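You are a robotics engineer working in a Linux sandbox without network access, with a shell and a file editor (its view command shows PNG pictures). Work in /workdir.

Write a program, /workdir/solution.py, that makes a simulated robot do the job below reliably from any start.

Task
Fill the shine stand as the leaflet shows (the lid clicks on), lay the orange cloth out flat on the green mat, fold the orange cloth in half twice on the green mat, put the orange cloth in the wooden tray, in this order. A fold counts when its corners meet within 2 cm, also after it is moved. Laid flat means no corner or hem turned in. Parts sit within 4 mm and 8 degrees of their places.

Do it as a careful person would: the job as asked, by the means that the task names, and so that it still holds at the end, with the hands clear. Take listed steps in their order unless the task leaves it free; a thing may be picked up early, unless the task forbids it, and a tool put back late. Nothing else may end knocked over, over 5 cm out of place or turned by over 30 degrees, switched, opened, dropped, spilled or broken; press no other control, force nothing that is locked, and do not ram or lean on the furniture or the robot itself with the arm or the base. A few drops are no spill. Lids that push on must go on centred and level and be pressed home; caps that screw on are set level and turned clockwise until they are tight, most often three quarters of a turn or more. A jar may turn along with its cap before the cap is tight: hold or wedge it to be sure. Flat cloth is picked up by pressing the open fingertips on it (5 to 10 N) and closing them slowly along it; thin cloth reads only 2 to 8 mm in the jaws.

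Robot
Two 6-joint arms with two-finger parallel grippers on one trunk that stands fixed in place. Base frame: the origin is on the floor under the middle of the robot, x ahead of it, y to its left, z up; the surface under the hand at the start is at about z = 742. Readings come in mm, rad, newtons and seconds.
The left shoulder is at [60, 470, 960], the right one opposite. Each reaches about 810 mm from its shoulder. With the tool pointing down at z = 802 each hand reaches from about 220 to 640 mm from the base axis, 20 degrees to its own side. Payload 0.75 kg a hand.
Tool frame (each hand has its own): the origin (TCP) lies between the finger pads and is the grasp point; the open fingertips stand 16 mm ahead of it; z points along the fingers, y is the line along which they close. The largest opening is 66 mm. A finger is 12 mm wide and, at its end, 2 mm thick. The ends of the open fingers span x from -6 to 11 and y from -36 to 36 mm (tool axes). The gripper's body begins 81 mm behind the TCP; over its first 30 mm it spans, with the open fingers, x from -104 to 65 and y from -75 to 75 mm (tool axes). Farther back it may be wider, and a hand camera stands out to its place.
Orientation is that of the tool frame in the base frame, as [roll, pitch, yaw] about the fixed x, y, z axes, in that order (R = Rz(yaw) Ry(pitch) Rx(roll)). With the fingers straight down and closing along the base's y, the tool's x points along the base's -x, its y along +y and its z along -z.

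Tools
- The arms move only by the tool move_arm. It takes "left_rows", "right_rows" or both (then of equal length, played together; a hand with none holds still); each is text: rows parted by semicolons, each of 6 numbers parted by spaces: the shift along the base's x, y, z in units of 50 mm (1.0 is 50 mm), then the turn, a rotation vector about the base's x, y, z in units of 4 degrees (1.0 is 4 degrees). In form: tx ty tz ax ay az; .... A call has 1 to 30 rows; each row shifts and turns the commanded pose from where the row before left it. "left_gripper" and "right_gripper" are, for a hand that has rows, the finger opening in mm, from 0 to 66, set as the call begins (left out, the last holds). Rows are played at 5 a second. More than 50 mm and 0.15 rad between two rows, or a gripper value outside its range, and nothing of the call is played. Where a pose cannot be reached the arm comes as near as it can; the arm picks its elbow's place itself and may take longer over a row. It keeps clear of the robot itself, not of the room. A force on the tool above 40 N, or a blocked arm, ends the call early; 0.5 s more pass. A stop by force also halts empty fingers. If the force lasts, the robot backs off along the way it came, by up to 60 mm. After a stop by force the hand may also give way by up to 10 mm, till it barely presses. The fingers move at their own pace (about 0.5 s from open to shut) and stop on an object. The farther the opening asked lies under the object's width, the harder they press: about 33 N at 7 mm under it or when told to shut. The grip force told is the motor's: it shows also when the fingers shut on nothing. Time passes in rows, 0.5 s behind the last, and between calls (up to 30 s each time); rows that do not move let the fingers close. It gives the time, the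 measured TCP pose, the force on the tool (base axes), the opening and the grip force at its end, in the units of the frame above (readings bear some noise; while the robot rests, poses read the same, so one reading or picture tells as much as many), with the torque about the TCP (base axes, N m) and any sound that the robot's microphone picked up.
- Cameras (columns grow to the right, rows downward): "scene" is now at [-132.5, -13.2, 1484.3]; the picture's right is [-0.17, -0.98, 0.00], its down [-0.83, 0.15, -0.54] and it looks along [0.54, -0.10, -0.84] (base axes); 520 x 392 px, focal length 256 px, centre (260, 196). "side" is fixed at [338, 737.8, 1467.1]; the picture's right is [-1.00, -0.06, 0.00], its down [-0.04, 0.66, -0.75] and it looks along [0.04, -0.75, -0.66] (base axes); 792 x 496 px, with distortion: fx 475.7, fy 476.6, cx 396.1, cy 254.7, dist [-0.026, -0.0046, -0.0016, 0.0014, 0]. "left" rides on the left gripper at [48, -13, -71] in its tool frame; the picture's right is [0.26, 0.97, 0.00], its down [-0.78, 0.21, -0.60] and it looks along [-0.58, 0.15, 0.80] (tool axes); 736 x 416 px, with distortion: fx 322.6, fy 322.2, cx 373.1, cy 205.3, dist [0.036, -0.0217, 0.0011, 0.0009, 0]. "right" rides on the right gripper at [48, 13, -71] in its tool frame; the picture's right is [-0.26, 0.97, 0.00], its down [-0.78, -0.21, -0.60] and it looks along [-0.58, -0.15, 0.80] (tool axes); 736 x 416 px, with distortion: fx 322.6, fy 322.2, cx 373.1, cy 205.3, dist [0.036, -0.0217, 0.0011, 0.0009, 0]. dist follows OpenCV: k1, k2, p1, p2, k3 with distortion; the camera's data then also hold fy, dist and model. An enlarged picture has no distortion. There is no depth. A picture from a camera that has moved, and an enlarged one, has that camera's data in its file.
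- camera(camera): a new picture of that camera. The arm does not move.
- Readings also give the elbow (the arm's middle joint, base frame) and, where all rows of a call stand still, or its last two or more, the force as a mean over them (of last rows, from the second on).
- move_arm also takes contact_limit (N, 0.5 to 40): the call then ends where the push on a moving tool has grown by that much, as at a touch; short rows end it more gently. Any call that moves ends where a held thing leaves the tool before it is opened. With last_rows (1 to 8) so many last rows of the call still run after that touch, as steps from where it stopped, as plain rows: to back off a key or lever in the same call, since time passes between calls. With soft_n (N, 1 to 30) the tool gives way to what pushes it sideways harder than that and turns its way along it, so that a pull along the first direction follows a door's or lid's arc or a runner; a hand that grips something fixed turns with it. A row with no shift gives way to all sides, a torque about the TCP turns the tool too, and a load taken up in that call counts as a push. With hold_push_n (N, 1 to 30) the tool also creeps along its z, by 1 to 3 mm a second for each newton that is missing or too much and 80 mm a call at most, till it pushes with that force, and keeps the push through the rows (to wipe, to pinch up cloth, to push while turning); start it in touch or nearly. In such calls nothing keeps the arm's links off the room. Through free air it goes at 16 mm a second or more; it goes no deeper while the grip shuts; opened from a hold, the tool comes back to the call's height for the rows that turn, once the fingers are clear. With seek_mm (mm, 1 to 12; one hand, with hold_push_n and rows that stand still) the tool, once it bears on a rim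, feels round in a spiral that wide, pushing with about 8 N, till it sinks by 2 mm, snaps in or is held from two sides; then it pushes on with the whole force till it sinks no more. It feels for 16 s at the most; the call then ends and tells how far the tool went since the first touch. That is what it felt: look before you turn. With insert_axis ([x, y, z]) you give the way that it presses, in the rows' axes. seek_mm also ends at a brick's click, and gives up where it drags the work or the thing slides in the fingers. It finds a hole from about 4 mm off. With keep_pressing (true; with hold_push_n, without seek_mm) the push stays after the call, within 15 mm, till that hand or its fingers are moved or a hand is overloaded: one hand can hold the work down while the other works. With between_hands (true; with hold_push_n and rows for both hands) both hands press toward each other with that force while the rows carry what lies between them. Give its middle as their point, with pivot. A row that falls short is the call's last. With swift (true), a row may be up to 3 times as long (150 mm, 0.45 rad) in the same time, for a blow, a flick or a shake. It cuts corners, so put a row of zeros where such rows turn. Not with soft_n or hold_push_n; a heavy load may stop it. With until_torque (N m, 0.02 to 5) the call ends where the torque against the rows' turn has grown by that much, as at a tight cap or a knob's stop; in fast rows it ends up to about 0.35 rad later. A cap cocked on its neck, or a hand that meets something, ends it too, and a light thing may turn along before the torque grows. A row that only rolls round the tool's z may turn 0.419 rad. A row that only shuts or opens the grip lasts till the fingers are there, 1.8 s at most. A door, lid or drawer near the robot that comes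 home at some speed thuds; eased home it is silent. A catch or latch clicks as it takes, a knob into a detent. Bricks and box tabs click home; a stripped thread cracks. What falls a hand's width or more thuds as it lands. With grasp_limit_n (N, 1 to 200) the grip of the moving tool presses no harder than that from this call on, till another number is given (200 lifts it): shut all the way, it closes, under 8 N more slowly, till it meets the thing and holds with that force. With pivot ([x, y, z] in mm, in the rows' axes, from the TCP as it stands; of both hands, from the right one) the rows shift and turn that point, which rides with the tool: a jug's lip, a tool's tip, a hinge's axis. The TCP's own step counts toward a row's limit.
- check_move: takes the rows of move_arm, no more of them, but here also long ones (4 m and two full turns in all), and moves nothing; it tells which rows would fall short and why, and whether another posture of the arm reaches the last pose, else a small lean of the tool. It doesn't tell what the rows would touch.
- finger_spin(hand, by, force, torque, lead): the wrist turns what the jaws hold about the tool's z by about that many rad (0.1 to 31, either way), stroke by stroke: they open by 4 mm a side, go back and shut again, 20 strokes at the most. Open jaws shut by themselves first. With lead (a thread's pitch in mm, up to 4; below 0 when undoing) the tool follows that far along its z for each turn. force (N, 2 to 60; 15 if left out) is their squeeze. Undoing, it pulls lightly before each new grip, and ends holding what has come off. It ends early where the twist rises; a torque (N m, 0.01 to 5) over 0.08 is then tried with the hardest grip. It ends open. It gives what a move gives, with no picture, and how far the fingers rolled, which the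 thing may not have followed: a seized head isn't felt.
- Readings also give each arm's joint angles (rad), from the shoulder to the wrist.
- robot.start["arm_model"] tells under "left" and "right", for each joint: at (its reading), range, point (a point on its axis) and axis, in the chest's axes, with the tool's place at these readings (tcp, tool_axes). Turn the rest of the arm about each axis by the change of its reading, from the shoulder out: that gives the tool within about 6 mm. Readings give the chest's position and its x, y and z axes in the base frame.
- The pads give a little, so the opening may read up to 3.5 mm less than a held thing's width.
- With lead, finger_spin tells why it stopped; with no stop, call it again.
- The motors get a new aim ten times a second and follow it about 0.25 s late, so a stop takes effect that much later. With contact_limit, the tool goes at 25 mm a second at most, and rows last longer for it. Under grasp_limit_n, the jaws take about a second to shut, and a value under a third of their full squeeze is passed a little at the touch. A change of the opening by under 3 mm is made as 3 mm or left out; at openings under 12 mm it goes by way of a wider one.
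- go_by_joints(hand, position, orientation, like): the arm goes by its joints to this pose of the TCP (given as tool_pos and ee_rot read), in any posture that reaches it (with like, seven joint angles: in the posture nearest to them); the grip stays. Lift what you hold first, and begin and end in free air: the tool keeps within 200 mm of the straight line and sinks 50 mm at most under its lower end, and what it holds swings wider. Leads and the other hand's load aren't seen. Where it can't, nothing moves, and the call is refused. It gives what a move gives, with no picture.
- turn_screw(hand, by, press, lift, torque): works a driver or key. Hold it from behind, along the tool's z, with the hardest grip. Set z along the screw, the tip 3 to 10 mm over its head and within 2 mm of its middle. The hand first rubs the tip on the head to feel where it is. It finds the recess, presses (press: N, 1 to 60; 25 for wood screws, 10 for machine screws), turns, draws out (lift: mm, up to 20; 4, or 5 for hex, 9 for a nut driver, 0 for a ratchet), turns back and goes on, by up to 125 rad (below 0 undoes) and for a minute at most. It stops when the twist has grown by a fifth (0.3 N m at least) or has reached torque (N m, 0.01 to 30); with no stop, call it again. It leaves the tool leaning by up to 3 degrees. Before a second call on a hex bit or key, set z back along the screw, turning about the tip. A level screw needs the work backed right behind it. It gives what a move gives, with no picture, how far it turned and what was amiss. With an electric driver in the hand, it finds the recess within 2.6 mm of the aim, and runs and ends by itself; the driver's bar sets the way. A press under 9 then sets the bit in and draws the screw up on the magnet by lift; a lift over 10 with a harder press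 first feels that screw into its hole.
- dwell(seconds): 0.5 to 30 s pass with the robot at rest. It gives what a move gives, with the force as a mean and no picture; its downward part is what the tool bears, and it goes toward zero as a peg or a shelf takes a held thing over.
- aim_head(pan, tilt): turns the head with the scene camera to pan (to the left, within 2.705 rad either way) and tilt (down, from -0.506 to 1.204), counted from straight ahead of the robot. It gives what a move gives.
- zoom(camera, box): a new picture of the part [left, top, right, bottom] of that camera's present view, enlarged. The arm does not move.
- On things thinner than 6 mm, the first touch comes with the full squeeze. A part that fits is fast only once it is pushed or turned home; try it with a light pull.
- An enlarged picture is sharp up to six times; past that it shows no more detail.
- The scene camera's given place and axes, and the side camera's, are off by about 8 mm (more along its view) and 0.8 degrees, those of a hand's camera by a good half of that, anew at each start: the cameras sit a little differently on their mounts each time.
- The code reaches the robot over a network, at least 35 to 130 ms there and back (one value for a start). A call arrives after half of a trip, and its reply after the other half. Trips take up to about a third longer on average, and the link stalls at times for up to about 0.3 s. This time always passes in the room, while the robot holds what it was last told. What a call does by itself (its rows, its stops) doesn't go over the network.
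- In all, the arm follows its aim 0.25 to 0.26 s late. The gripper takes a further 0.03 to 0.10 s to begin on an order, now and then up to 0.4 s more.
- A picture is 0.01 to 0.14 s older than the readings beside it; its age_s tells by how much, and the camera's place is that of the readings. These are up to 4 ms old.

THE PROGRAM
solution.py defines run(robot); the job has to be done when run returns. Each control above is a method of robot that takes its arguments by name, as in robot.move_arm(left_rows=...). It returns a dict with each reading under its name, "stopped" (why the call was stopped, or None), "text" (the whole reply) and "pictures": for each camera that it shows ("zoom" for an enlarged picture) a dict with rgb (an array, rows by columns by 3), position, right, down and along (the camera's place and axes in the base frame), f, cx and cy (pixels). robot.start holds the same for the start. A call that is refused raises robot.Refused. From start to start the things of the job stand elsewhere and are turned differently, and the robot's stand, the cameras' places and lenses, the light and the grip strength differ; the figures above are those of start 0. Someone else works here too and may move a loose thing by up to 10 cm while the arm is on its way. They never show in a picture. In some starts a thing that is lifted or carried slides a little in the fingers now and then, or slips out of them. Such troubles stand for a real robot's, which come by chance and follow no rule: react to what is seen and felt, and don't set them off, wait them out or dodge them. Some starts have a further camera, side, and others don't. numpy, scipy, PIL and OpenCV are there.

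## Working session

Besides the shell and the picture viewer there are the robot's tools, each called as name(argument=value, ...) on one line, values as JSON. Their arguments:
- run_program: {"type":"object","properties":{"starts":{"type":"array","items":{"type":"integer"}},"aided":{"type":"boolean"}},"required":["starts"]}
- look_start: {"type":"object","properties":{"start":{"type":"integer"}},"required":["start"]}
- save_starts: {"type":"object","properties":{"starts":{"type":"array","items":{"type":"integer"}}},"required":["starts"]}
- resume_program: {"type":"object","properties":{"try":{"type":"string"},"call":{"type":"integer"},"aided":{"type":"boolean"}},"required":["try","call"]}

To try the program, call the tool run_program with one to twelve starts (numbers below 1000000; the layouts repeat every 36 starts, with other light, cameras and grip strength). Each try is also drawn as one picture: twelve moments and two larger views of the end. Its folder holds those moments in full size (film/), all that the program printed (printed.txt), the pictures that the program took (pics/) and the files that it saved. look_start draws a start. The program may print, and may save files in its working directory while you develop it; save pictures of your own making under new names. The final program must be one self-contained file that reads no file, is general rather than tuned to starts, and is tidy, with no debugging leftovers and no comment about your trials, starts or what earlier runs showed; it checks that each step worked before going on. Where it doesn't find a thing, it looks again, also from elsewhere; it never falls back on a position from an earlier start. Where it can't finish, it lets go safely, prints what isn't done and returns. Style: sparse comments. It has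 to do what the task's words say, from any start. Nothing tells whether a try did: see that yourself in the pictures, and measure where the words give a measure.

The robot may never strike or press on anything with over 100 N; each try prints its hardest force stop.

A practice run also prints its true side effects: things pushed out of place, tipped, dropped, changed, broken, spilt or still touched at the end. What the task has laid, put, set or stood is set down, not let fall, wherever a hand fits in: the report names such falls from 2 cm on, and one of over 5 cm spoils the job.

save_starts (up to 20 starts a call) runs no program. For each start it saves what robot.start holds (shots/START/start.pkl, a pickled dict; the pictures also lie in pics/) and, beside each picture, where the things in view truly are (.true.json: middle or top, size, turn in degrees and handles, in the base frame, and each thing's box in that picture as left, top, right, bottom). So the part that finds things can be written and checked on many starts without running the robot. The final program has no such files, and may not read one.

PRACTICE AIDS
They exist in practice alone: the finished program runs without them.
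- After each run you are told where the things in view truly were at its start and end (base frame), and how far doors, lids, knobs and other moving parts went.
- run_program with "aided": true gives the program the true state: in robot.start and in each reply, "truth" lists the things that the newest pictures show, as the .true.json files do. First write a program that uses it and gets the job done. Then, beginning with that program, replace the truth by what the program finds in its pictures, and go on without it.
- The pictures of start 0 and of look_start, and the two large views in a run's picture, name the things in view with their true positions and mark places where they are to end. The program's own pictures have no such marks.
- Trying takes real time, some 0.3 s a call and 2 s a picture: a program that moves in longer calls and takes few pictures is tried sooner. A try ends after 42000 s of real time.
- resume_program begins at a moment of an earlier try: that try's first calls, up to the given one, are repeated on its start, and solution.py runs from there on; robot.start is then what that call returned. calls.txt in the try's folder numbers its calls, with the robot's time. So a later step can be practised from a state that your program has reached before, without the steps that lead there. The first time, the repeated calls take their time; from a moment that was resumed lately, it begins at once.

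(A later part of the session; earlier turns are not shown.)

```bash
cd /workdir && cat src/clothvis.py src/devlib.py; sed -n 305,318p src/cloth.py
```

```text
from core import *
from calib import *
from clear import *

# ---------------------------------------------------------------- seeing the cloth

CLOTH_WIDTH, CLOTH_LENGTH = 290.0, 350.0


def unclipped(rgb):
    """The picture with its red made up from how yellow it is, where that has run into the top of the range."""
    red, green, blue = np.moveaxis(rgb + 8.0, -1, 0)
    likely = np.maximum(0.88 * green * (green / blue) ** 0.8 - red, 0)
    return np.dstack([rgb[..., 0] + likely * np.clip((blur(rgb[..., 0], 0.8) - 240) / 8, 0, 1), rgb[..., 1:]])


def chroma(rgb):
    logs = np.log(blur(unclipped(rgb), 0.8) + 8)
    return logs[..., :2] - logs[..., 1:]


def cloth_mask(view, mat):
    """Orange on the mat, and where it goes on past the mat's edge."""
    pixels = np.stack(np.meshgrid(*map(np.arange, view.size)), -1)
    beyond = np.abs(mat.local(view.on_level(pixels, MAT_Z))[..., :2]).max(-1) - MAT_HALF
    tint = chroma(view.rgb)
    red, light = tint[..., 0], blur(unclipped(view.rgb)[..., 0], 0.8)
    sure = cv2.erode(largest_blob((beyond < -4) & (red > 0.2) & (tint[..., 1] > 0.25)), disc(3)) > 0
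    if sure.sum() < 200:
        return None
    cloth, bright = np.median(red[sure]), np.median(light[sure])
    rim = (beyond > 4) & (beyond < 14) & (light > 0.4 * bright)
    wood = np.percentile(red[rim], 40) if rim.any() else 0.4 * cloth
    green = (beyond < -4) & (red < -0.2)
    dull = np.median(light[green]) if green.any() else 0.3 * bright
    on_mat = (beyond < -1.5) & (red > 0.08) & ((light > (bright + dull) / 2) | (red > 0.6 * cloth))
    off_mat = (beyond < 90) & (red > 0.3 * wood + 0.7 * cloth) & (light > 0.75 * bright)
    mask = cv2.morphologyEx((on_mat | off_mat).astype(np.uint8), cv2.MORPH_OPEN, disc(1))
    labels = cv2.connectedComponents(mask)[1]
    return ndimage.binary_fill_holes(labels == np.bincount(labels[sure & (mask > 0)]).argmax())


def even_outline(view, mask, z):
    """The mask's outline at height z, anticlockwise, a point to the millimetre."""
    points = view.on_level(ndimage.gaussian_filter1d(outline(mask), 0.8, axis=0, mode="wrap"), z)
    if cv2.contourArea(points[:, :2].astype(np.float32), True) < 0:
        points = points[::-1]
    points = np.r_[points, points[:1]]
    run = np.r_[0, np.cumsum(norm(np.diff(points, axis=0)))]
    return np.stack([np.interp(np.arange(0, run[-1]), run, column) for column in points.T], -1)


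class Corner:
    """A corner of an outline, from straight lines fitted to either side of it."""

    def __init__(self, edge, index, span=32):
        self.index = index
        lines, self.kink = [], 0.0
        for side in (-1, 1):
            points = edge[(index + side * np.arange(5, 55)) % len(edge), :2]
            self.kink = max(self.kink, np.ptp(points @ np.linalg.svd(points - points.mean(0))[2][1]))
            points = edge[(index + side * np.arange(6, span)) % len(edge), :2]
            direction = np.linalg.svd(points - points.mean(0))[2][0]
            lines.append((points.mean(0), direction * np.sign(direction @ (points[-1] - points[0]))))
        (a, u), (b, v) = lines
        self.angle = np.arccos(np.clip(u @ v, -1, 1))
        self.inward = heading(u + v)
        meet = a + u * np.linalg.lstsq(np.c_[u, -v], b - a, rcond=None)[0][0]
        self.p = at_height(meet if norm(meet - edge[index, :2]) < 7 else edge[index], MAT_Z)
        self.bluntness = norm(meet - edge[index, :2])


class ClothShape:
    def __init__(self, view, mask, z=MAT_Z + 2):
        self.view, self.mask = view, mask
        self.edge = edge = even_outline(view, mask, z)
        flat = edge[:, :2].astype(np.float32)
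        self.area = cv2.contourArea(flat)
        moments = cv2.moments(flat)
        self.centre = np.array([moments["m10"] / moments["m00"], moments["m01"] / moments["m00"], MAT_Z])
        before, after = unit(edge - np.roll(edge, 16, 0)), unit(np.roll(edge, -16, 0) - edge)
        turn = np.arctan2(np.cross(before, after)[:, 2], (before * after).sum(1))
        sharp = (turn == ndimage.maximum_filter1d(turn, 31, mode="wrap")) & (turn > 0.8)
        self.corners = [Corner(edge, index) for index in np.flatnonzero(sharp)]

    def box(self):
        """The smallest box round the cloth: its pose, turned least from the base's axes, and its sides."""
        centre, size, angle = cv2.minAreaRect(self.edge[:, :2].astype(np.float32))
        yaw = wrap(np.radians(angle), np.pi / 2)
        swapped = abs(np.sin(np.radians(angle) - yaw)) > 0.5
        return Pose(at_height(centre, MAT_Z), rot_z(yaw)), np.array(size[::-1] if swapped else size)

    def corner_toward(self, frame, way):
        return Corner(self.edge, (frame.local(self.edge)[:, :2] @ way).argmax())

    def extremes(self):
        """The outermost corners: near left, near right, far right, far left."""
        return [self.corner_toward(self.box()[0], way) for way in ((-1, 1), (-1, -1), (1, -1), (1, 1))]

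    def edge_at(self, frame, x):
        """The outline's point at x on the frame's +y side."""
        local = frame.local(self.edge)
        y = (local[:, 1] - 9 * np.maximum(np.abs(local[:, 0] - x) - 5, 0)).max()
        return at_height(frame.apply([x, y, 0]), MAT_Z)

    def sides(self):
        """The lengths of the near, right, far and left side."""
        points = np.array([corner.p for corner in self.extremes()])
        return norm(points - np.roll(points, -1, 0))

    def slant(self):
        """The cloth is cut a little askew: 1 if its diagonal from near right to far left is the longer one, else -1."""
        a, b, c, d = (corner.p for corner in self.extremes())
        return 1 if norm(b - d) > norm(a - c) + 4 else -1

    def creases(self, margin):
        """The area of the dark lines that tucks and edges make more than margin inside the outline."""
        scale, light = self.view.scale(self.centre), blur(unclipped(self.view.rgb)[..., 0], 0.7)
        dark = light < 0.7 * cv2.morphologyEx(light, cv2.MORPH_CLOSE, disc(4 * scale))
        return cv2.erode(self.mask.astype(np.uint8), disc(margin * scale))[dark].sum() / scale ** 2

    def measures(self, long, short, leeway):
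        """Whether it is about a rectangle of that size."""
        size = np.sort(self.box()[1])
        return np.abs(size - [short, long]).max() < leeway and self.area > 0.8 * size.prod()

    def is_doubled(self):
        return self.measures(CLOTH_WIDTH + 25, CLOTH_LENGTH / 2 + 13, 28)

    def is_flat(self, leeway):
        log('is_flat', I(self.sides()), I([c.kink for c in self.extremes()]), I([c.angle * 57.3 for c in self.extremes()]), int(self.creases(4)), round(self.area / 290 / 350, 3))  # DEV
        return (self.area > 0.97 * CLOTH_WIDTH * CLOTH_LENGTH and self.creases(4) < 15
                and (self.sides() > [CLOTH_WIDTH - 10 - leeway, CLOTH_LENGTH - 11 - leeway] * 2).all()
                and all(corner.kink < 6.5 + leeway and 1.2 < corner.angle < 1.85 + leeway / 16
                        for corner in self.extremes()))

    def is_folded_once(self):
        log('is_folded', I(self.sides()), int(self.creases(4)))  # DEV
        return self.creases(14) < 17 and np.abs(self.sides() - [CLOTH_WIDTH + 6, CLOTH_LENGTH / 2 + 3] * 2).max() < 19

    def is_folded_twice(self):
        return self.measures(CLOTH_LENGTH / 2 + 10, CLOTH_WIDTH / 2 + 18, 24)

    def still_in(self, view, mat):
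        """Whether a new picture, in which the arms may hide much, has the outline in the same place."""
        outward = np.cross(unit(np.roll(self.edge, -6, 0) - np.roll(self.edge, 6, 0)), UP)
        points = np.array([self.edge - 4 * outward, self.edge + 4 * outward])
        points = points[:, np.abs(mat.local(points[1])[:, :2]).max(1) < MAT_HALF - 3]
        red = sample(chroma(view.rgb), view.project(points))[..., 0] * [[1], [-1]]
        log('still', (red > 0.25).sum(), (red < -0.25).sum())  # DEV
        return (red < -0.25).sum() < 25 + 0.05 * (red > 0.25).sum()


def outlooks(rig, point, radius):
    """Views of a place from the head, and then from the right hand if that is idle."""
    arm = rig.right
    for view in (rig.head_view(point, radius + more) for more in (0, 160)):
        hide_arm(view, arm)
        yield view
    if norm(arm.aim.p - arm.home.p) < 40:
        view = look_from_hand(rig, arm, point, distance=380)
        rig.park(arm)
        yield view


def see_cloth(rig, mat, point=None, radius=330, height=2):
    for view in outlooks(rig, mat.p - [25, 0, 0] if point is None else point, radius):
        mask = cloth_mask(view, mat)
        if mask is not None:
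            return ClothShape(view, mask, MAT_Z + height)
    raise Trouble("the cloth was not found on the mat")


def far_corner(edge, frame, side):
    """An outline's far corner on that side of the frame; midway between those of two layers where both show."""
    local = frame.local(edge)[:, :2] * [1, side]
    near = norm(local - local[local.sum(1).argmax()]) < 24
    return at_height(edge[near][(local[near] @ [[2, 1], [1, 2]]).argmax(0)].mean(0), MAT_Z)


def corner_under_hand(rig, arm, mat, expected):
    """Finds a corner anew that lies below the cloth which the hand holds."""
    view = hand_view(rig, arm)
    cv2.imwrite('v_low%s.png' % arm.side[0], view.rgb[..., ::-1])  # DEV
    mask = cloth_mask(view, mat)
    if mask is None:
        return expected
    # The gripper's rim mirrors the cloth in a thin streak.
    edge = even_outline(view, cv2.morphologyEx(mask.astype(np.uint8), cv2.MORPH_OPEN, disc(3)), MAT_Z + 3)
    below = arm.pose.local(edge)[:, 1] * np.sign(arm.pose.R[2, 1]) < -12
    edge = edge[below & (norm(edge - expected.p) < 55)]
    found = far_corner(edge, expected, 1 if arm is rig.left else -1) if len(edge) else expected.p
    return Pose(found, expected.R) if norm(found - expected.p) < 20 else expected


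def see_cloth_in_tray(rig, tray, earlier):
    """Finds the cloth against the wood by the tint that it had in an earlier picture."""
    view = rig.head_view(tray.p, 260)
    like = (chroma(view.rgb) > 0.72 * np.median(chroma(earlier.view.rgb)[earlier.mask], 0)).all(2)
    mask = largest_blob(cv2.morphologyEx(like.astype(np.uint8), cv2.MORPH_OPEN, disc(3)))
    if mask.sum() < 500:
        return None
    return ClothShape(view, cv2.fillConvexPoly(mask, cv2.convexHull(np.int32(outline(mask))), 1) > 0, MAT_Z + 8)
import os,pickle,time,sys
from core import *
np.set_printoptions(precision=1,suppress=True,linewidth=190)
class Proxy:
    "records every call, for offline work"
    def __init__(s,robot): s._r=robot; s.start=robot.start; s.Refused=robot.Refused; s.calls=[]; s.truth={t['name']:t for t in robot.start.get('truth',[])}
    def __getattr__(s,n):
        f=getattr(s._r,n)
        def g(**k):
            try: r=f(**k)
            except s.Refused as e: log('REFUSED',len(s.calls),n,e); raise
            s.calls.append((n,k,r))
            if r.get('pictures'): s.truth.update({t['name']:t for t in r.get('truth',[])})
            if r['stopped']: log('STOPPED',len(s.calls),r['stopped'])
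            if not r.get('pictures'):
                for l in r['text'].split('\n'):
                    if not l.startswith(('t:','left_','right_','left joints','right joints','chest','head pan','stops so far')) and l.strip() and l!=r['stopped']: log('TEXT',len(s.calls),l[:200])
            return r
        return g
_f=None
def log(*a,**k):
    global _f
    if _f is None: _f=open('log.txt','w')
    print(*a,file=_f,flush=True,**k)
def save_state(rig,name,**extra):
    r=rig.robot; rig.robot=None
    pickle.dump((rig,extra),open(name+'.pkl','wb')); rig.robot=r; log('state',name,'at call',len(r.calls))
def load_state(robot,path):
    rig,extra=pickle.load(open(path,'rb')); rig.robot=robot; rig.snaps=0; return rig,extra
def cloth_truth(rig,mat,tag=''):
    v=rig.head_view(mat.p-[25,0,0],310); t=rig.robot.truth['orange cloth']; c=np.array(t['own_corners'])
    log(tag,len(rig.robot.calls),'cloth',(c-at_height(mat.p,0)).astype(int).tolist(),t['lies_open'],t['top_z'],'sides',norm(c-np.roll(c,-1,0)))
    return c
def peek(rig,p,r=150):
    if 'side' not in SIDE: return
    v=SIDE['side']; c=v.project(p); h=r*v.scale(p)*np.array([1,.63])
    rig.robot.zoom(camera='side',box=[float(x) for x in np.r_[c-h,c+h]])
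SIDE={}
def side_init(rig):
    try: SIDE['side']=View(rig.robot.camera(camera='side')['pictures']['side'])
    except Exception as e: log('no side',e)
S6=[1,1,1,57,57,57]
def st(rig,tag,*arms):
    log(tag,len(rig.robot.calls),*['%s %.1f %.1f %.1f F%d %d %d o%.1f'%(a.side[0],*a.aim.twist_to(a.pose)[:3],*a.force.round(),a.opening) for a in arms or rig.arms])
def begin(robot):
    from calib import find_mat,calibrate_hands
    robot=Proxy(robot); rig=Rig(robot); path='/workdir/cache/%d.pkl'%start_no()
    if os.path.exists(path):
        old,ex=pickle.load(open(path,'rb')); mat,tm=ex['mat'],ex['true_mat']; rig.head=old.head
        for a,b in zip(rig.arms,old.arms): a.calibration=b.calibration; a.lead=b.lead
        for arm in rig.arms: rig.jump(arm,arm.home)
        rig.take(robot.aim_head(pan=-0.06,tilt=0.88)); rig.take(robot.dwell(seconds=.5))
        from calib import fit_grid
        rig.head=rig.head.placed(fit_grid(rig.head_view(mat.p-[25,0,0],310),mat,(8,4,2))[0].pose)
    else:
        for arm in rig.arms: rig.jump(arm,arm.home)
        mat=find_mat(rig); tm=np.array(robot.truth['green mat']['top'])
        calibrate_hands(rig,mat); rig.park(); save_state(rig,'cal',mat=mat,true_mat=tm)
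    from calib import recentre
    mat=recentre(rig,mat); side_init(rig); TM.append(tm)
    return rig,mat
TM=[]
def resume(robot,path):
    rig,ex=load_state(Proxy(robot),'/workdir/runs/'+path+'.pkl'); TM.append(ex['true_mat']); side_init(rig); return rig,ex['mat']
def checkpoint(rig,mat,name): save_state(rig,name,mat=mat,true_mat=TM[0])
def start_no(): return int(os.getcwd().split('start')[-1].split('_')[0])
def ctruth(rig,tag=''):
    t=rig.robot.truth.get('orange cloth')
    if not t or not TM: return
    c=np.array(t['own_corners'])-TM[0]
    log(tag,len(rig.robot.calls),'TRUE',c.astype(int).tolist(),t['lies_open'],t['top_z'],'sides',norm(c-np.roll(c,-1,0)))
    return c
NAMES={'wax tin':'small wax tin','tin lid':'blue tin lid','bottle':'white lotion bottle','dauber':'dauber','brush':'red shine brush'}
def ptruth(rig,mat,kind,pose):
    t=rig.robot.truth.get(NAMES[kind.name])
    if not t or not TM: return ''
    return 'TRUE %.1f %.1f %.1f t%d'%(*(mat.apply(np.array(t['centre'])-TM[0])-pose.apply([0,0,kind.height/2])),t['tilt'])
KEPT=[]
def keep(name,*a):
    KEPT.append(name); pickle.dump(a,open('k%02d %s.pkl'%(len(KEPT),name),'wb'))

_play=Rig.play
def _checked(self,paths,**k):
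    from clear import hand_points,Solid
    from scipy.spatial import cKDTree
    P=hand_points(40); B=Solid(Pose([-120,0,0]),(300,700),0,870); n=len(next(iter(paths.values()))); gap=body=stand=999
    for i in list(range(0,n,2))+[n-1]:
        a,b=[(paths[x][i] if x in paths else x.aim).apply(P) for x in self.arms]
        gap=min(gap,cKDTree(a).query(b[::2],distance_upper_bound=60)[0].min()); body=min(body,B.distance(a).min(),B.distance(b).min())
        if VS or self.obstacles: stand=min(stand,*[S.distance(np.r_[a,b]).min() for S in VS or self.obstacles])
    for a,ps in paths.items():
        q4=min(abs(a.joints_for(p)[4]) for p in ps); sp=max(norm(p.p-p.R[:,2]*HAND-a.shoulder-a.calibration[12:]) for p in ps)
        if q4<.2 or sp>598: log('TEXT sing',len(self.robot.calls),a.side,'q4 %.2f span %.0f'%(q4,sp),[(f.function,f.lineno) for f in __import__('inspect').stack() if f.function not in('go','carry','move','_checked','settle')][:2])
    if gap<1 or body<0 or stand<20: log('TEXT close',len(self.robot.calls),'gap %.0f body %.0f stand %.0f'%(gap,body,stand))
    return _play(self,paths,**k)
Rig.play=_checked
def spread(c,n):
    if c is None: return ''
    d=c[:,None]-c[None]
    if n==1: d=np.array([c[3]-c[0],c[2]-c[1]])
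    return 'xy %.0f 3d %.0f'%(norm(d[...,:2]).max(),norm(d).max())+(' %s'%d.astype(int).tolist() if n==1 else '')
def snap(rig,name,point,radius):
    v=rig.head_view(point,radius); cv2.imwrite('v_%s.png'%name,v.rgb[...,::-1]); return v
def sidesnap(rig,name,p,r):
    if 'side' not in SIDE: return
    v=SIDE['side']; c=v.project(p); h=r*v.scale(p)*np.array([1,.63])
    cv2.imwrite('v_%s.png'%name,rig.robot.zoom(camera='side',box=[float(x) for x in np.r_[c-h,c+h]])['pictures']['zoom']['rgb'][...,::-1])

def true_corners(f): return f.mat.apply(np.array(f.rig.robot.truth['orange cloth']['own_corners'])-TM[0])
def I(v): return str(np.round(v).astype(int).tolist()).replace(' ','')
def note(f,name,shape,F,pts=()):
    cv2.imwrite('v_%s.png'%name,shape.view.rgb[...,::-1]); c=true_corners(f); keep(name,shape.view,f.mat,F,c)
    log('NOTE',name,'FL,FR,NR,NL',I(F.local(c)),'seen',I(F.local(pts)[:,:2]) if len(pts) else '')

VS=[]
def virtual_stand(mat):
    from things import BOTTLE_POCKET,BUSH,TIN_POCKET,SLOT
    from clear import Solid,post
    S=mat@Pose([25.5,325,0])
    VS[:]=[Solid(S,(65,90),0,758),post(S.apply([*BOTTLE_POCKET,0]),16,818),post(S.apply([*BUSH,0]),13,854),post(S.apply([*TIN_POCKET,0]),27,782),Solid(S@Pose([*SLOT,0]),(17,55),0,780)]
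def again(f,step,s):
    from cloth import Mishap
    for k in range(3):
        try: return step(s)
        except Mishap as e:
            log('TROUBLE',step.__name__,e)
            if 'pinch' not in str(e) and 'moved' not in str(e): raise
            f.rig.move({a:[a.aim.shifted(-UP*15*(a.opening<15))] for a in f.rig.arms},step=10)
            f.rig.move({a:[a.aim.shifted(UP*110)] for a in f.rig.arms},grip=40,step=15); f.rig.park(); s=f.see()
    raise Trouble('gave up')

def away(rig):
    "fewer things in view at the end"
    rig.robot.aim_head(pan=-2.6,tilt=-.4)
    if min(a.opening for a in rig.arms)>15: rig.move({a:[a.tool(a.shoulder+[420,0,330],0,1.5)] for a in rig.arms})
Arm.cocked=False; Rig.obstacles=[]

def report(f,step,s):
    name=dict(spread='flat0',flatten='flat',fold_once='fold1',fold_again='fold2',stow='tray').get(step,step); c=true_corners(f)
    note(f,name,s,f.place if name=='fold2' else f.mat)
    if 'flat' in name: log('RESULT flat',f.rig.robot.truth['orange cloth']['lies_open'],I(norm(c-np.roll(c,-1,0))))
    if name=='fold1': log('RESULT f1',spread(c,1))
    if name=='fold2': log('RESULT f2',spread(c,2),I(f.place.local(c)))
    if name=='pat': log('RESULT pat',spread(c,2))
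    if name=='face': log('RESULT face',spread(c,2))
    if name=='tray': log('RESULT stow',spread(c,2),I(f.mat.local(c)))
    else: checkpoint(f.rig,f.mat,name)
        def on(part):
            frame = start.moved(part * start.twist_to(goal))
            reach, (x, y, _) = np.abs(frame.R) @ HALF_FOLDED, frame.p
            if part:
                frame = Pose([max(x, 295 + reach[0]), min(y, self.mat.p[1] + 222 - reach[1]), MAT_Z], frame.R)
            return {arm: touching(arm, frame.apply(spot), frame.yaw + np.pi / 4)
                    for arm, spot in zip(rig.arms, ((-122, nearer, 3), (97, 2, 3)))}

        go(rig, raised(on(0), 120), grip=0)
        self.press(shape, on(0), 6)
        drag(rig, [on(part) for part in np.linspace(0, 1, 25)[1:]], 6)
        turned = self.see(goal.p, 230, 3)
        box, sides = turned.box()
        if sides.argmax() != np.abs(goal.R[:, 0]).argmax() or abs(box.yaw) > 0.25:
```

```bash
cd /workdir && cat src/core.py src/pair.py src/clear.py
```

```text
import copy
from contextlib import suppress

import cv2
import numpy as np
from scipy import ndimage
from scipy.optimize import least_squares
from scipy.spatial.transform import Rotation

# ---------------------------------------------------------------- geometry (mm, rad)

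UP = np.array([0.0, 0.0, 1.0])
TOOL_DOWN = np.diag([-1.0, 1.0, -1.0])
POSE_SCALE = np.array([1, 1, 1, 0.003, 0.003, 0.003])
MAT_Z = 742.0
TABLE_Z = MAT_Z - 2


def rot(vector):
    return cv2.Rodrigues(np.asarray(vector, float))[0]


def rotvec(matrix):
    return Rotation.from_matrix(matrix).as_rotvec()


def rot_y(angle):
    c, s = np.cos(angle), np.sin(angle)
    return np.array([[c, 0, s], [0, 1, 0], [-s, 0, c]])


def rot_z(angle):
    c, s = np.cos(angle), np.sin(angle)
    return np.array([[c, -s, 0], [s, c, 0], [0, 0, 1]])


def norm(vector):
    return np.linalg.norm(vector, axis=-1)


def unit(vector):
    vector = np.asarray(vector, float)
    return vector / (norm(vector)[..., None] + 1e-12)


def wrap(angle, period=2 * np.pi):
    return (angle + period / 2) % period - period / 2


def heading(vector):
    return np.arctan2(vector[1], vector[0])


def towards(angle):
    return np.array([np.cos(angle), np.sin(angle), 0.0])


def at_height(point, z):
    return np.array([point[0], point[1], z], float)


def meet_level(origin, rays, z):
    return origin + rays * ((z - origin[2]) / np.minimum(rays[..., 2], -0.02))[..., None]


def segment(a, b, count):
    """Points along a line, and its direction at each."""
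    a, b = np.array(a, float), np.array(b, float)
    steps = (np.arange(count)[:, None] + 0.5) / count
    return a + steps * (b - a), np.tile(unit(b - a), (count, 1))


def join(curves):
    return [np.concatenate(column) for column in zip(*curves)]


def rectangle(centre, half_x, half_y, count, trim=0.0):
    signs = np.array([[1, 1, 0], [-1, 1, 0], [-1, -1, 0], [1, -1, 0]])
    corners = centre + signs * [half_x, half_y, 0]
    return join(segment(a + trim * unit(b - a), b - trim * unit(b - a), count)
                for a, b in zip(corners, np.roll(corners, -1, 0)))


def circle(centre, radius, count):
    a = np.arange(count) * 2 * np.pi / count
    return (centre + radius * np.c_[np.cos(a), np.sin(a), 0 * a],
            np.c_[-np.sin(a), np.cos(a), 0 * a])


def box_distance(points, half, radius):
    """Signed distance in the plane from a rectangle that is grown by radius."""
    out = np.abs(points[..., :2]) - half
    return norm(np.maximum(out, 0)) + np.minimum(out.max(-1), 0) - radius


class Pose:
    def __init__(self, position, axes=None):
        self.p = np.array(position, float)
        self.R = np.eye(3) if axes is None else axes

    def __matmul__(self, other):
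        return Pose(self.apply(other.p), self.R @ other.R)

    def apply(self, points):
        return np.asarray(points, float) @ self.R.T + self.p

    def local(self, points):
        return (np.asarray(points, float) - self.p) @ self.R

    def inverse(self):
        return Pose(-self.p @ self.R, self.R.T)

    def shifted(self, shift):
        return Pose(self.p + shift, self.R)

    def turned(self, angle):
        return Pose(self.p, self.R @ rot_z(angle))

    def moved(self, twist):
        return Pose(self.p + twist[:3], rot(twist[3:6]) @ self.R)

    def twist_to(self, other):
        return np.r_[other.p - self.p, rotvec(other.R @ self.R.T)]

    @property
    def yaw(self):
        return heading(self.R[:, 1]) - np.pi / 2


class Trouble(Exception):
    """A step that could not be done."""


# ---------------------------------------------------------------- pictures

class View:
    """A picture with the camera that took it."""

    def __init__(self, picture):
        self.rgb = picture["rgb"]
        u, _, v = np.linalg.svd(np.c_[picture["right"], picture["down"], picture["along"]])
        self.pose = Pose(picture["position"], u @ v)
        self.focal = np.array([picture["f"], picture.get("fy", picture["f"])])
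        self.centre = np.array([picture["cx"], picture["cy"]]) - 0.5
        self.dist = np.array(picture.get("dist", np.zeros(5)), float)
        self.size = np.array(self.rgb.shape[1::-1])
        self.hidden = np.zeros(self.rgb.shape[:2], np.uint8)

    def placed(self, pose):
        view = copy.copy(self)
        view.pose = pose
        return view

    def moved(self, twist):
        return self.placed(self.pose.moved(twist))

    def project(self, points):
        local = self.pose.local(points)
        depth = np.maximum(local[..., 2], 1e-3)
        x, y = local[..., 0] / depth, local[..., 1] / depth
        if self.dist.any():
            k1, k2, p1, p2, k3 = self.dist
            r = np.minimum(x * x + y * y, 2.2)
            gain = 1 + r * (k1 + r * (k2 + r * k3))
            a, b = np.clip(x, -2, 2), np.clip(y, -2, 2)
            x = x * gain + 2 * p1 * a * b + p2 * (r + 2 * a * a)
            y = y * gain + p1 * (r + 2 * b * b) + 2 * p2 * a * b
        return np.stack([x, y], -1) * self.focal + self.centre

    def rays(self, pixels):
        flat = (np.asarray(pixels, float) - self.centre) / self.focal
        if self.dist.any():
            flat = cv2.undistortPoints(flat.reshape(-1, 1, 2), np.eye(3), self.dist).reshape(flat.shape)
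        return np.concatenate([flat, np.ones(flat.shape[:-1] + (1,))], -1) @ self.pose.R.T

    def on_level(self, pixels, z):
        return meet_level(self.pose.p, self.rays(pixels), z)

    def inside(self, pixels, margin=0):
        return ((pixels >= margin) & (pixels <= self.size - 1 - margin)).all(-1)

    def scale(self, points):
        """Pixels to the millimetre."""
        return self.focal[0] / np.maximum(self.pose.local(points)[..., 2], 1.0)

    def across(self, points, tangents):
        """Pixels of points on a curve, and the curve's normals in the picture."""
        pixels = self.project(points)
        along = unit(self.project(points + 0.2 * tangents) - pixels)
        return pixels, np.c_[-along[:, 1], along[:, 0]]


def sample(image, pixels):
    shape = pixels.shape[:-1]
    grid = np.clip(pixels, -9999, 9999).reshape(-1, shape[-1], 2).astype(np.float32)
    values = cv2.remap(image, grid[..., 0], grid[..., 1], cv2.INTER_LINEAR, borderMode=cv2.BORDER_REPLICATE)
    return values.reshape(shape + image.shape[2:])


def blur(image, sigma):
    return cv2.GaussianBlur(image.astype(np.float32), (0, 0), sigma)


def disc(radius):
    return cv2.getStructuringElement(cv2.MORPH_ELLIPSE, (2 * int(radius) + 1,) * 2)


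def profiles(image, pixels, normals, offsets, spread=(0,)):
    """The image across a curve at each of its pixels, averaged a little along it."""
    along = np.c_[normals[:, 1], -normals[:, 0]][:, None]
    lines = pixels[:, None] + offsets[:, None] * normals[:, None]
    return np.mean([sample(image, lines + step * along) for step in spread], 0)


def peaks(scores, offsets):
    """Offset and height of the highest peak in each row."""
    best = np.clip(scores.argmax(1), 1, len(offsets) - 2)
    a, b, c = (scores[np.arange(len(scores)), best + k] for k in (-1, 0, 1))
    part = np.clip(0.5 * (a - c) / np.minimum(a - 2 * b + c, -1e-9), -1, 1)
    return offsets[best] + part * (offsets[1] - offsets[0]), np.where((b >= a) & (b >= c), b, 0)


def greenness(rgb):
    smooth = blur(rgb, 0.7) + 6
    red, green, blue = np.moveaxis(smooth, -1, 0)
    return (green - red - 2 * np.maximum(blue - 1.15 * green, 0)) / (green + red)


def largest_blob(mask):
    count, labels, stats, _ = cv2.connectedComponentsWithStats(mask.astype(np.uint8))
    if count < 2:
        return np.zeros(mask.shape, np.uint8)
    return (labels == 1 + stats[1:, cv2.CC_STAT_AREA].argmax()).astype(np.uint8)


def outline(mask):
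    contours = cv2.findContours(mask.astype(np.uint8), cv2.RETR_EXTERNAL, cv2.CHAIN_APPROX_NONE)[0]
    return max(contours, key=cv2.contourArea)[:, 0].astype(float)


def solve(residuals, start, scale, **options):
    """Robust least squares with steps sized by scale."""
    scale = np.asarray(scale, float)

    def jacobian(x):
        here = residuals(x)
        return np.array([(residuals(x + step) - here) / step.sum() for step in np.diag(scale * 0.1)]).T

    options = {"loss": "soft_l1", "max_nfev": 25, "xtol": 1e-4, "ftol": 1e-5, **options}
    return least_squares(residuals, start, jacobian, x_scale=scale, **options)


# ---------------------------------------------------------------- arms

UPPER_ARM, ELBOW_OFFSET, FOREARM, HAND = 305.85, 0.196, 300.0, 200.0
STIFFNESS = np.array([300e3, 300e3, 220e3, 100e3, 100e3, 30e3])  # N mm / rad
FINGERTIP = np.array([3.0, 0.0, 16.0])
# Calibration: joint zeros, camera shift and turn on its mount, shift of the shoulder.
CALIBRATION_SPREAD = np.array([0.025, 0.01, 0.01, 0.05, 0.04, 0.05, 4, 4, 4, 0.008, 0.008, 0.008, 14, 14, 2.5])


class Arm:
    def __init__(self, side, start):
        self.side = side
        model = start["arm_model"][side]
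        self.shoulder = np.round(np.add(model["point"][1], start["chest position"]))
        self.sense = np.sign(model["axis"][0][2])
        self.limits = np.delete(model["range"], 2, 0)
        self.calibration = np.zeros(15)
        # How far each joint's command has to lead it while it turns backward, and forward.
        self.lead = np.array([[-3, -26, -23, -4, -5, -8], [3, -4, 0, 4, 5, 8]]) / 1000
        self.drift = np.zeros(6)
        self.push = np.zeros(3)
        self.read(start)
        self.mount_as_read = self.reading.inverse() @ View(start["pictures"][side]).pose
        self.command = self.reading
        self.aim = self.pose

    def read(self, reply):
        axes = Rotation.from_euler("xyz", reply[self.side + "_ee_rot"]).as_matrix()
        self.reading = Pose(reply[self.side + "_tool_pos"], axes)
        self.cocked = reply[self.side + "_joint angles"][5] < 0  # the wrist is bent back
        self.joints = self.inverse(self.reading)
        self.opening = reply[self.side + "_opening"]
        self.force = np.array(reply.get(self.side + "_mean force", reply[self.side + "_force"]))

    def chain(self, q):
        """Tool pose, and a point and the direction of each joint's axis."""
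        waist = rot_z(self.sense * q[0])
        elbow = self.shoulder + waist @ rot_y(q[1] + ELBOW_OFFSET) @ UP * UPPER_ARM
        forearm = waist @ rot_y(q[1] + q[2]) @ rot_z(self.sense * q[3])
        wrist = elbow + forearm[:, 2] * FOREARM
        axes = forearm @ rot_y(q[4]) @ rot_z(self.sense * q[5])
        points = [self.shoulder, self.shoulder, elbow, wrist, wrist, wrist]
        directions = [self.sense * UP, waist[:, 1], waist[:, 1], self.sense * forearm[:, 2],
                      forearm[:, 1], self.sense * axes[:, 2]]
        return Pose(wrist + axes[:, 2] * HAND, axes), np.array(points), np.array(directions)

    def forward(self, q):
        return self.chain(q)[0]

    def inverse(self, pose):
        wrist = pose.p - pose.R[:, 2] * HAND - self.shoulder
        span = min(norm(wrist), UPPER_ARM + FOREARM - 0.01)
        lift = np.arccos((span ** 2 + UPPER_ARM ** 2 - FOREARM ** 2) / (2 * span * UPPER_ARM))
        bend = np.arccos((span ** 2 - UPPER_ARM ** 2 - FOREARM ** 2) / (2 * UPPER_ARM * FOREARM))
        q0 = heading(wrist)
        q1 = np.arctan2(norm(wrist[:2]), wrist[2]) - lift - ELBOW_OFFSET
        q2 = bend + ELBOW_OFFSET
        m = (rot_z(q0) @ rot_y(q1 + q2)).T @ pose.R
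        q3, q4, q5 = heading(m[:, 2]), np.arccos(np.clip(m[2, 2], -1, 1)), np.arctan2(m[2, 1], -m[2, 0])
        if self.cocked:
            q3, q4, q5 = wrap(q3 + np.pi), -q4, wrap(q5 + np.pi)
        return np.array([self.sense * q0, q1, q2, self.sense * q3, q4, self.sense * q5])

    def true_pose(self, q, calibration):
        return self.forward(q + calibration[:6]).shifted(calibration[12:])

    def mount(self, calibration):
        return self.mount_as_read.moved(calibration[6:12])

    def camera(self, q, calibration):
        return self.true_pose(q, calibration) @ self.mount(calibration)

    @property
    def pose(self):
        return self.true_pose(self.joints, self.calibration)

    def joints_for(self, pose):
        return self.inverse(pose.shifted(-self.calibration[12:])) - self.calibration[:6]

    def reaches(self, pose, margin=12.0):
        wrist = pose.p - pose.R[:, 2] * HAND - self.calibration[12:]
        return norm(wrist - self.shoulder) < UPPER_ARM + FOREARM - margin

    def overreach(self, wrists, ways):
        """By about how many mm the wrist's places, with the tool along ways, lie beyond easy reach."""
        wrists = wrists - self.shoulder - self.calibration[12:]
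        span, out = norm(wrists), unit(wrists * [1, 1, 0])
        lift = np.arccos(np.minimum(span / (UPPER_ARM + FOREARM), 1))
        pitch = np.arccos(wrists[..., 2] / span)
        forearm = out * np.sin(pitch + lift)[..., None] + UP * np.cos(pitch + lift)[..., None]
        bend = np.arccos(np.clip((forearm * ways).sum(-1), -1, 1))
        return np.max([0 * span, span - UPPER_ARM - FOREARM + 17, 200 * (0.2 - bend),
                       150 * (pitch - lift - ELBOW_OFFSET - self.calibration[1] - self.limits[1, 1] + 0.04)], 0)

    def can_take(self, pose):
        q = self.joints_for(pose)
        return (self.reaches(pose) and q[4] > 0.25
                and (q > self.limits[:, 0] + 0.08).all() and (q < self.limits[:, 1] - 0.08).all())

    def outward(self, point):
        return heading(np.asarray(point) - self.shoulder)

    def tool(self, point, yaw, lean=0.0):
        """The tool at point, turned by yaw, its fingers leaning away from the shoulder."""
        out = self.outward(point)
        return Pose(point, rot_z(out) @ rot_y(-lean) @ rot_z(yaw - out) @ TOOL_DOWN)

    @property
    def home(self):
        return self.tool(self.shoulder + [230, 0, 70], 0.0)

    def eased(self, pose, margin=14.0):
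        """The pose, leaning further where the arm would not reach it."""
        lean = rot(0.03 * np.cross(towards(self.outward(pose.p)), UP))
        for _ in range(50):
            if not self.reaches(pose, margin):
                pose = Pose(pose.p, lean @ pose.R)
        return pose

    def unwound(self, pose):
        """The pose, rolled back where the last joint would come to its end."""
        roll = self.joints[5] + wrap(self.joints_for(pose)[5] - self.joints[5])
        excess = roll - np.clip(roll, *(self.limits[5] + [0.07, -0.07]))
        return pose.turned(-self.sense * excess)

    def easy_tool(self, point, yaw, lean=0.0):
        return self.eased(self.tool(point, yaw, lean), 25)

    def straightened(self, pose, bend):
        """The pose, swung about the fingertips till the wrist is bent by just that much."""
        tip = pose.apply(FINGERTIP)
        line, long = tip - self.shoulder - self.calibration[12:], FOREARM + HAND + FINGERTIP[2]
        steeper = np.arccos((norm(line) ** 2 + long ** 2 - UPPER_ARM ** 2) / (2 * norm(line) * long))
        way = rot((steeper + bend * FOREARM / long) * unit(np.cross(UP, line))) @ unit(line)
        axes = rot(unit(np.cross(pose.R[:, 2], way)) * np.arccos(pose.R[:, 2] @ way)) @ pose.R
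        return Pose(tip - axes @ FINGERTIP, axes)

    def give(self, pose):
        """How far each joint yields to a force at the tool."""
        _, points, directions = self.chain(self.joints_for(pose))
        return np.cross(directions, pose.p - points) / STIFFNESS[:, None]

    def straining(self, pose, force):
        """The pose to aim at so as to push with force while held at pose."""
        return self.true_pose(self.joints_for(pose) + self.give(pose) @ force, self.calibration)

    def row(self, pose, push):
        """The next row, allowing for the sag, friction and give of the joints."""
        q, levers = self.joints_for(pose), self.give(pose)
        change = q - self.joints_for(self.aim) + levers @ (push - self.push)
        self.drift = np.clip(self.drift + change / 0.0015, -1, 1)
        backward, forward = self.lead[0] - [0, 0.02 * (np.sin(q[1]) - 0.2), 0, 0, 0, 0], self.lead[1]
        lead = backward + (forward - backward) * (self.drift + 1) / 2
        twist = self.command.twist_to(self.forward(q + lead + levers @ push))
        twist /= max(1, norm(twist[:3]) / 49.5, norm(twist[3:]) / 0.148)
        self.command, self.aim, self.push = self.command.moved(twist), pose, push
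        return " ".join("%.5f" % v for v in np.r_[twist[:3] / 50, np.degrees(twist[3:]) / 4])

    def learn(self):
        """Adapts the leads to what a move in free air fell short by."""
        miss = np.clip(self.joints_for(self.aim) - self.joints, -0.008, 0.008)
        self.lead += 0.45 * miss * np.array([self.drift < -0.7, self.drift > 0.7])

    def aim_anew(self):
        """Lets the next move begin where the tool really is."""
        self.aim, self.drift = self.pose, np.zeros(6)

    def restart(self, command):
        self.aim_anew()
        self.command, self.push = command, np.zeros(3)

    def line(self, start, goal, count):
        """Poses along a straight line; the tool turns the way that the wrist allows."""
        def split(pose):
            swing = np.cross(-UP, pose.R[:, 2])
            swing = unit(swing) * np.arccos(np.clip(-pose.R[2, 2], -1, 1))
            out = self.outward(pose.p)
            return np.r_[pose.p, swing, out + wrap(Pose(pose.p, rot(-swing) @ pose.R).yaw - out)]

        a, b = split(start), split(goal)
        if abs(wrap(b[6] - a[6])) < 1:
            b[6] = a[6] + wrap(b[6] - a[6])
        count = max(count, int(np.ceil(norm((b - a)[3:]) / 0.125)))
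        return [Pose(v[:3], rot(v[3:6]) @ rot_z(v[6]) @ TOOL_DOWN) for v in np.linspace(a, b, count + 1)[1:]]


class Rig:
    """The robot, in a frame in which the mat lies level."""

    def __init__(self, robot):
        self.robot = robot
        self.left, self.right = self.arms = [Arm(side, robot.start) for side in ("left", "right")]
        self.head, self.obstacles = None, []
        self.reply = robot.start
        self.snaps = 0

    def take(self, reply):
        self.reply = reply
        self.snaps += any(line.startswith("heard") and ("snap" in line or "click" in line)
                          for line in reply["text"].splitlines())
        for arm in self.arms:
            arm.read(reply)
        return reply

    def play(self, paths, grip=None, push=None, free=True, **options):
        """Plays equally long lists of poses; each hand's push (N) goes over to push on the way."""
        count = len(next(iter(paths.values())))
        pushes = {arm: np.linspace(arm.push, np.zeros(3) if push is None else push, count + 1)[1:] for arm in paths}
        for first in range(0, count, 30):
            call = dict(options)
            for arm, poses in paths.items():
                rows = map(arm.row, poses[first:first + 30], pushes[arm][first:first + 30])
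                call[arm.side + "_rows"] = ";".join(rows)
                if grip is not None:
                    call[arm.side + "_gripper"] = float(grip[arm] if isinstance(grip, dict) else grip)
            reply = self.take(self.robot.move_arm(**call))
            if reply["stopped"] or "out of reach" in reply["text"]:
                for arm in paths:
                    self.jump(arm, arm.pose.shifted(2 * UP), arm.cocked)
                return False
        if free and push is None:
            for arm in paths:
                arm.learn()
        return True

    def move(self, routes, step=40.0, rows=1, rest=0, **options):
        """Moves each hand through its list of poses in straight lines, step mm a row."""
        paths = {arm: [arm.aim] for arm in routes}
        for goals in zip(*routes.values()):
            legs = [(arm, paths[arm][-1], goal) for arm, goal in zip(routes, goals)]
            count = max(len(arm.line(a, b, max(rows, int(np.ceil(norm(b.p - a.p) / step))))) for arm, a, b in legs)
            for arm, a, b in legs:
                paths[arm] += arm.line(a, b, count)
        return self.play({arm: path[1:] + path[-1:] * rest for arm, path in paths.items()}, **options)

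    def settle(self, goals, tolerance=1.0, tries=4):
        """Corrects the hands in free air until they are at their goals."""
        for _ in range(tries):
            off = [arm for arm, goal in goals.items()
                   if norm(arm.pose.twist_to(goal) * [1, 1, 0.5, 50, 50, 20]) > tolerance]
            if not off:
                break
            for arm in off:
                arm.aim_anew()
            self.move({arm: [goals[arm]] for arm in off}, step=10, rest=1)

    def jump(self, arm, pose, cocked=False):
        """An absolute move, after which the commanded pose is known."""
        arm.cocked = cocked
        q = arm.joints_for(pose) + arm.lead.mean(0)
        command = arm.forward(q)
        try:
            done = not self.take(self.robot.go_by_joints(
                hand=arm.side, position=command.p.tolist(), like=np.insert(q, 2, 0).tolist(),
                orientation=Rotation.from_matrix(command.R).as_euler("xyz").tolist()))["stopped"]
        except self.robot.Refused:
            done = False
            arm.read(self.reply)
        arm.restart(command if done else arm.reading)
        return done

    def jump_near(self, arm, pose, cocked=False):
        shifts = [0, 0, 0], [0, -30, 40], [30, -60, 80], [-40, 0, 100]
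        return any(self.jump(arm, pose.shifted(shift), cocked) for shift in shifts)

    def park(self, *arms):
        for arm in arms or self.arms:
            if arm.cocked or abs(arm.joints[3] + arm.joints[5]) > 2.8:
                self.jump_near(arm, arm.home)
        self.move({arm: [arm.home] for arm in arms or self.arms})

    def head_view(self, point, radius):
        """An enlarged picture from the head that reaches radius mm to each side of point."""
        size = self.head.size
        half = np.minimum(radius * self.head.scale(point) * size / size[0], size / 2)
        centre = np.clip(self.head.project(point), half, size - half)
        box = [float(v) for v in np.r_[centre - half, centre + half]]
        return View(self.robot.zoom(camera="scene", box=box)["pictures"]["zoom"]).placed(self.head.pose)
from core import *
from clear import *

# ---------------------------------------------------------------- two hands on one hem

TILTS, ROLLS = np.radians(np.arange(-78, 79, 2.0)), np.radians(np.arange(-78, 79, 2.0))


def lean_costs(arm, tip, frame, side, tilt, roll):
    """For each tilt along the hem, the cost of the best lean across it with which the arm reaches tip."""
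    tilts, rolls = np.meshgrid(TILTS, ROLLS, indexing="ij")
    back = np.stack([np.cos(tilts) * np.sin(rolls), np.sin(tilts), np.cos(tilts) * np.cos(rolls)], -1) @ frame.R.T
    excess = arm.overreach(tip + (HAND + FINGERTIP[2]) * back, -back)
    level = 400 if tip[2] < MAT_Z + 8 else 1
    weights = (1, level) if side % 2 else (level, 1)
    cost = weights[0] * (tilts - tilt) ** 2 + weights[1] * (rolls - roll) ** 2 + 10 * excess
    return cost.min(1), ROLLS[cost.argmin(1)]


def finger_pose(frame, tip, side, tilt, roll):
    """The tool with its fingertips at tip and its bracket turned by side right angles from the frame's x."""
    axes = frame.R @ rot_y(roll) @ rot([-tilt, 0, 0]) @ rot_z(side * np.pi / 2) @ TOOL_DOWN
    return Pose(tip - axes @ FINGERTIP + 6 * abs(axes[2, 0]) * UP, axes)


def hand_at(arm, frame, spot, side, roll=0.0, tilt=0.0):
    tip = frame.apply(spot)
    costs, rolls = lean_costs(arm, tip, frame, side, tilt, roll)
    return finger_pose(frame, tip, side, TILTS[costs.argmin()], rolls[costs.argmin()])


def hands_at(arms, frame, spots, roll=0.0, sides=(1, -1), tilts=(0, 0)):
    """Poses for the hands on the frame's +y and -y side, leaning no more than reach and room ask."""
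    tips = frame.apply(spots)
    height = tips[:, 2].min() - MAT_Z
    (first, rolls_a), (second, rolls_b) = (lean_costs(arm, tip, frame, side, tilt, roll)
                                           for arm, tip, side, tilt in zip(arms, tips, sides, tilts))
    a, b = np.meshgrid(TILTS, TILTS, indexing="ij")
    room = norm(tips[0] - tips[1]) * np.cos((a + b) / 2) + np.where(a > b, 90, 220) * (a - b) - 146
    room -= 45 * (sides[0] == sides[1])
    grazing = np.maximum(np.maximum(a, -b) - 0.55 - height / 150, 0)
    i, j = np.unravel_index((first[:, None] + second + 0.02 * np.maximum(-room, 0) + 50 * grazing).argmin(), a.shape)
    return {arms[0]: finger_pose(frame, tips[0], sides[0], TILTS[i], rolls_a[i]),
            arms[1]: finger_pose(frame, tips[1], sides[1], TILTS[j], rolls_b[j])}
from core import *

# ---------------------------------------------------------------- clearance

class Solid:
    """An upright box with rounded upright edges, from the table to top; a cylinder if half is zero."""

    def __init__(self, pose, half, radius, top):
        self.pose, self.half, self.radius, self.top = pose, np.array(half, float), radius, top

    def covers(self, point):
        return box_distance(self.pose.local(point), self.half, self.radius) < 0

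    def distance(self, points):
        side = box_distance(self.pose.local(points), self.half, self.radius)
        above = points[:, 2] - self.top
        return np.where((side > 0) & (above > 0), np.hypot(side, above), np.maximum(side, above))


def post(point, radius, top):
    return Solid(Pose(point), (0, 0), radius, top)


def block(low, high, pitch=14.0):
    axes = [np.linspace(a, b, int(np.ceil(abs(b - a) / pitch)) + 1) for a, b in zip(low, high)]
    return np.stack(np.meshgrid(*axes), -1).reshape(-1, 3)


HAND_BODY = [block((-38, -76, -112), (32, 76, -78)), block((-110, -24, -160), (-38, 24, -81)),
             block((30, -30, -90), (64, 30, -56)), block((-40, -38, -230), (36, 38, -112), 24)]


def hand_pieces(opening):
    """The hand as convex clouds of points in the tool's frame."""
    finger = np.concatenate([block((-5 - 0.32 * back, opening / 2, 16 - back),
                                   (10 + 0.28 * back, opening / 2 + min(2.5 + 0.57 * back, 42), 16 - back), 7)
                             for back in (0, 4, 9, 16, 25, 36, 49, 64, 80)])
    return [finger, finger * [1, -1, 1]] + HAND_BODY


def hand_points(opening):
    return np.concatenate(hand_pieces(opening))


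def hide(view, points):
    cv2.fillConvexPoly(view.hidden, cv2.convexHull(np.int32(np.clip(view.project(points), -9999, 9999))), 1)


def hide_arm(view, arm):
    """Marks what the arm covers in a picture from the head."""
    shoulder, elbow, wrist = (block(point - 35, point + 35, 70) + arm.calibration[12:]
                              for point in arm.chain(arm.joints + arm.calibration[:6])[1][1:4])
    links = [np.r_[shoulder, elbow], np.r_[elbow, wrist]]
    for points in links + [arm.pose.apply(piece) for piece in hand_pieces(arm.opening)]:
        hide(view, points)


def clearance(pose, solids, points):
    points = pose.apply(points)
    return min([solid.distance(points).min() for solid in solids], default=999.0)
```

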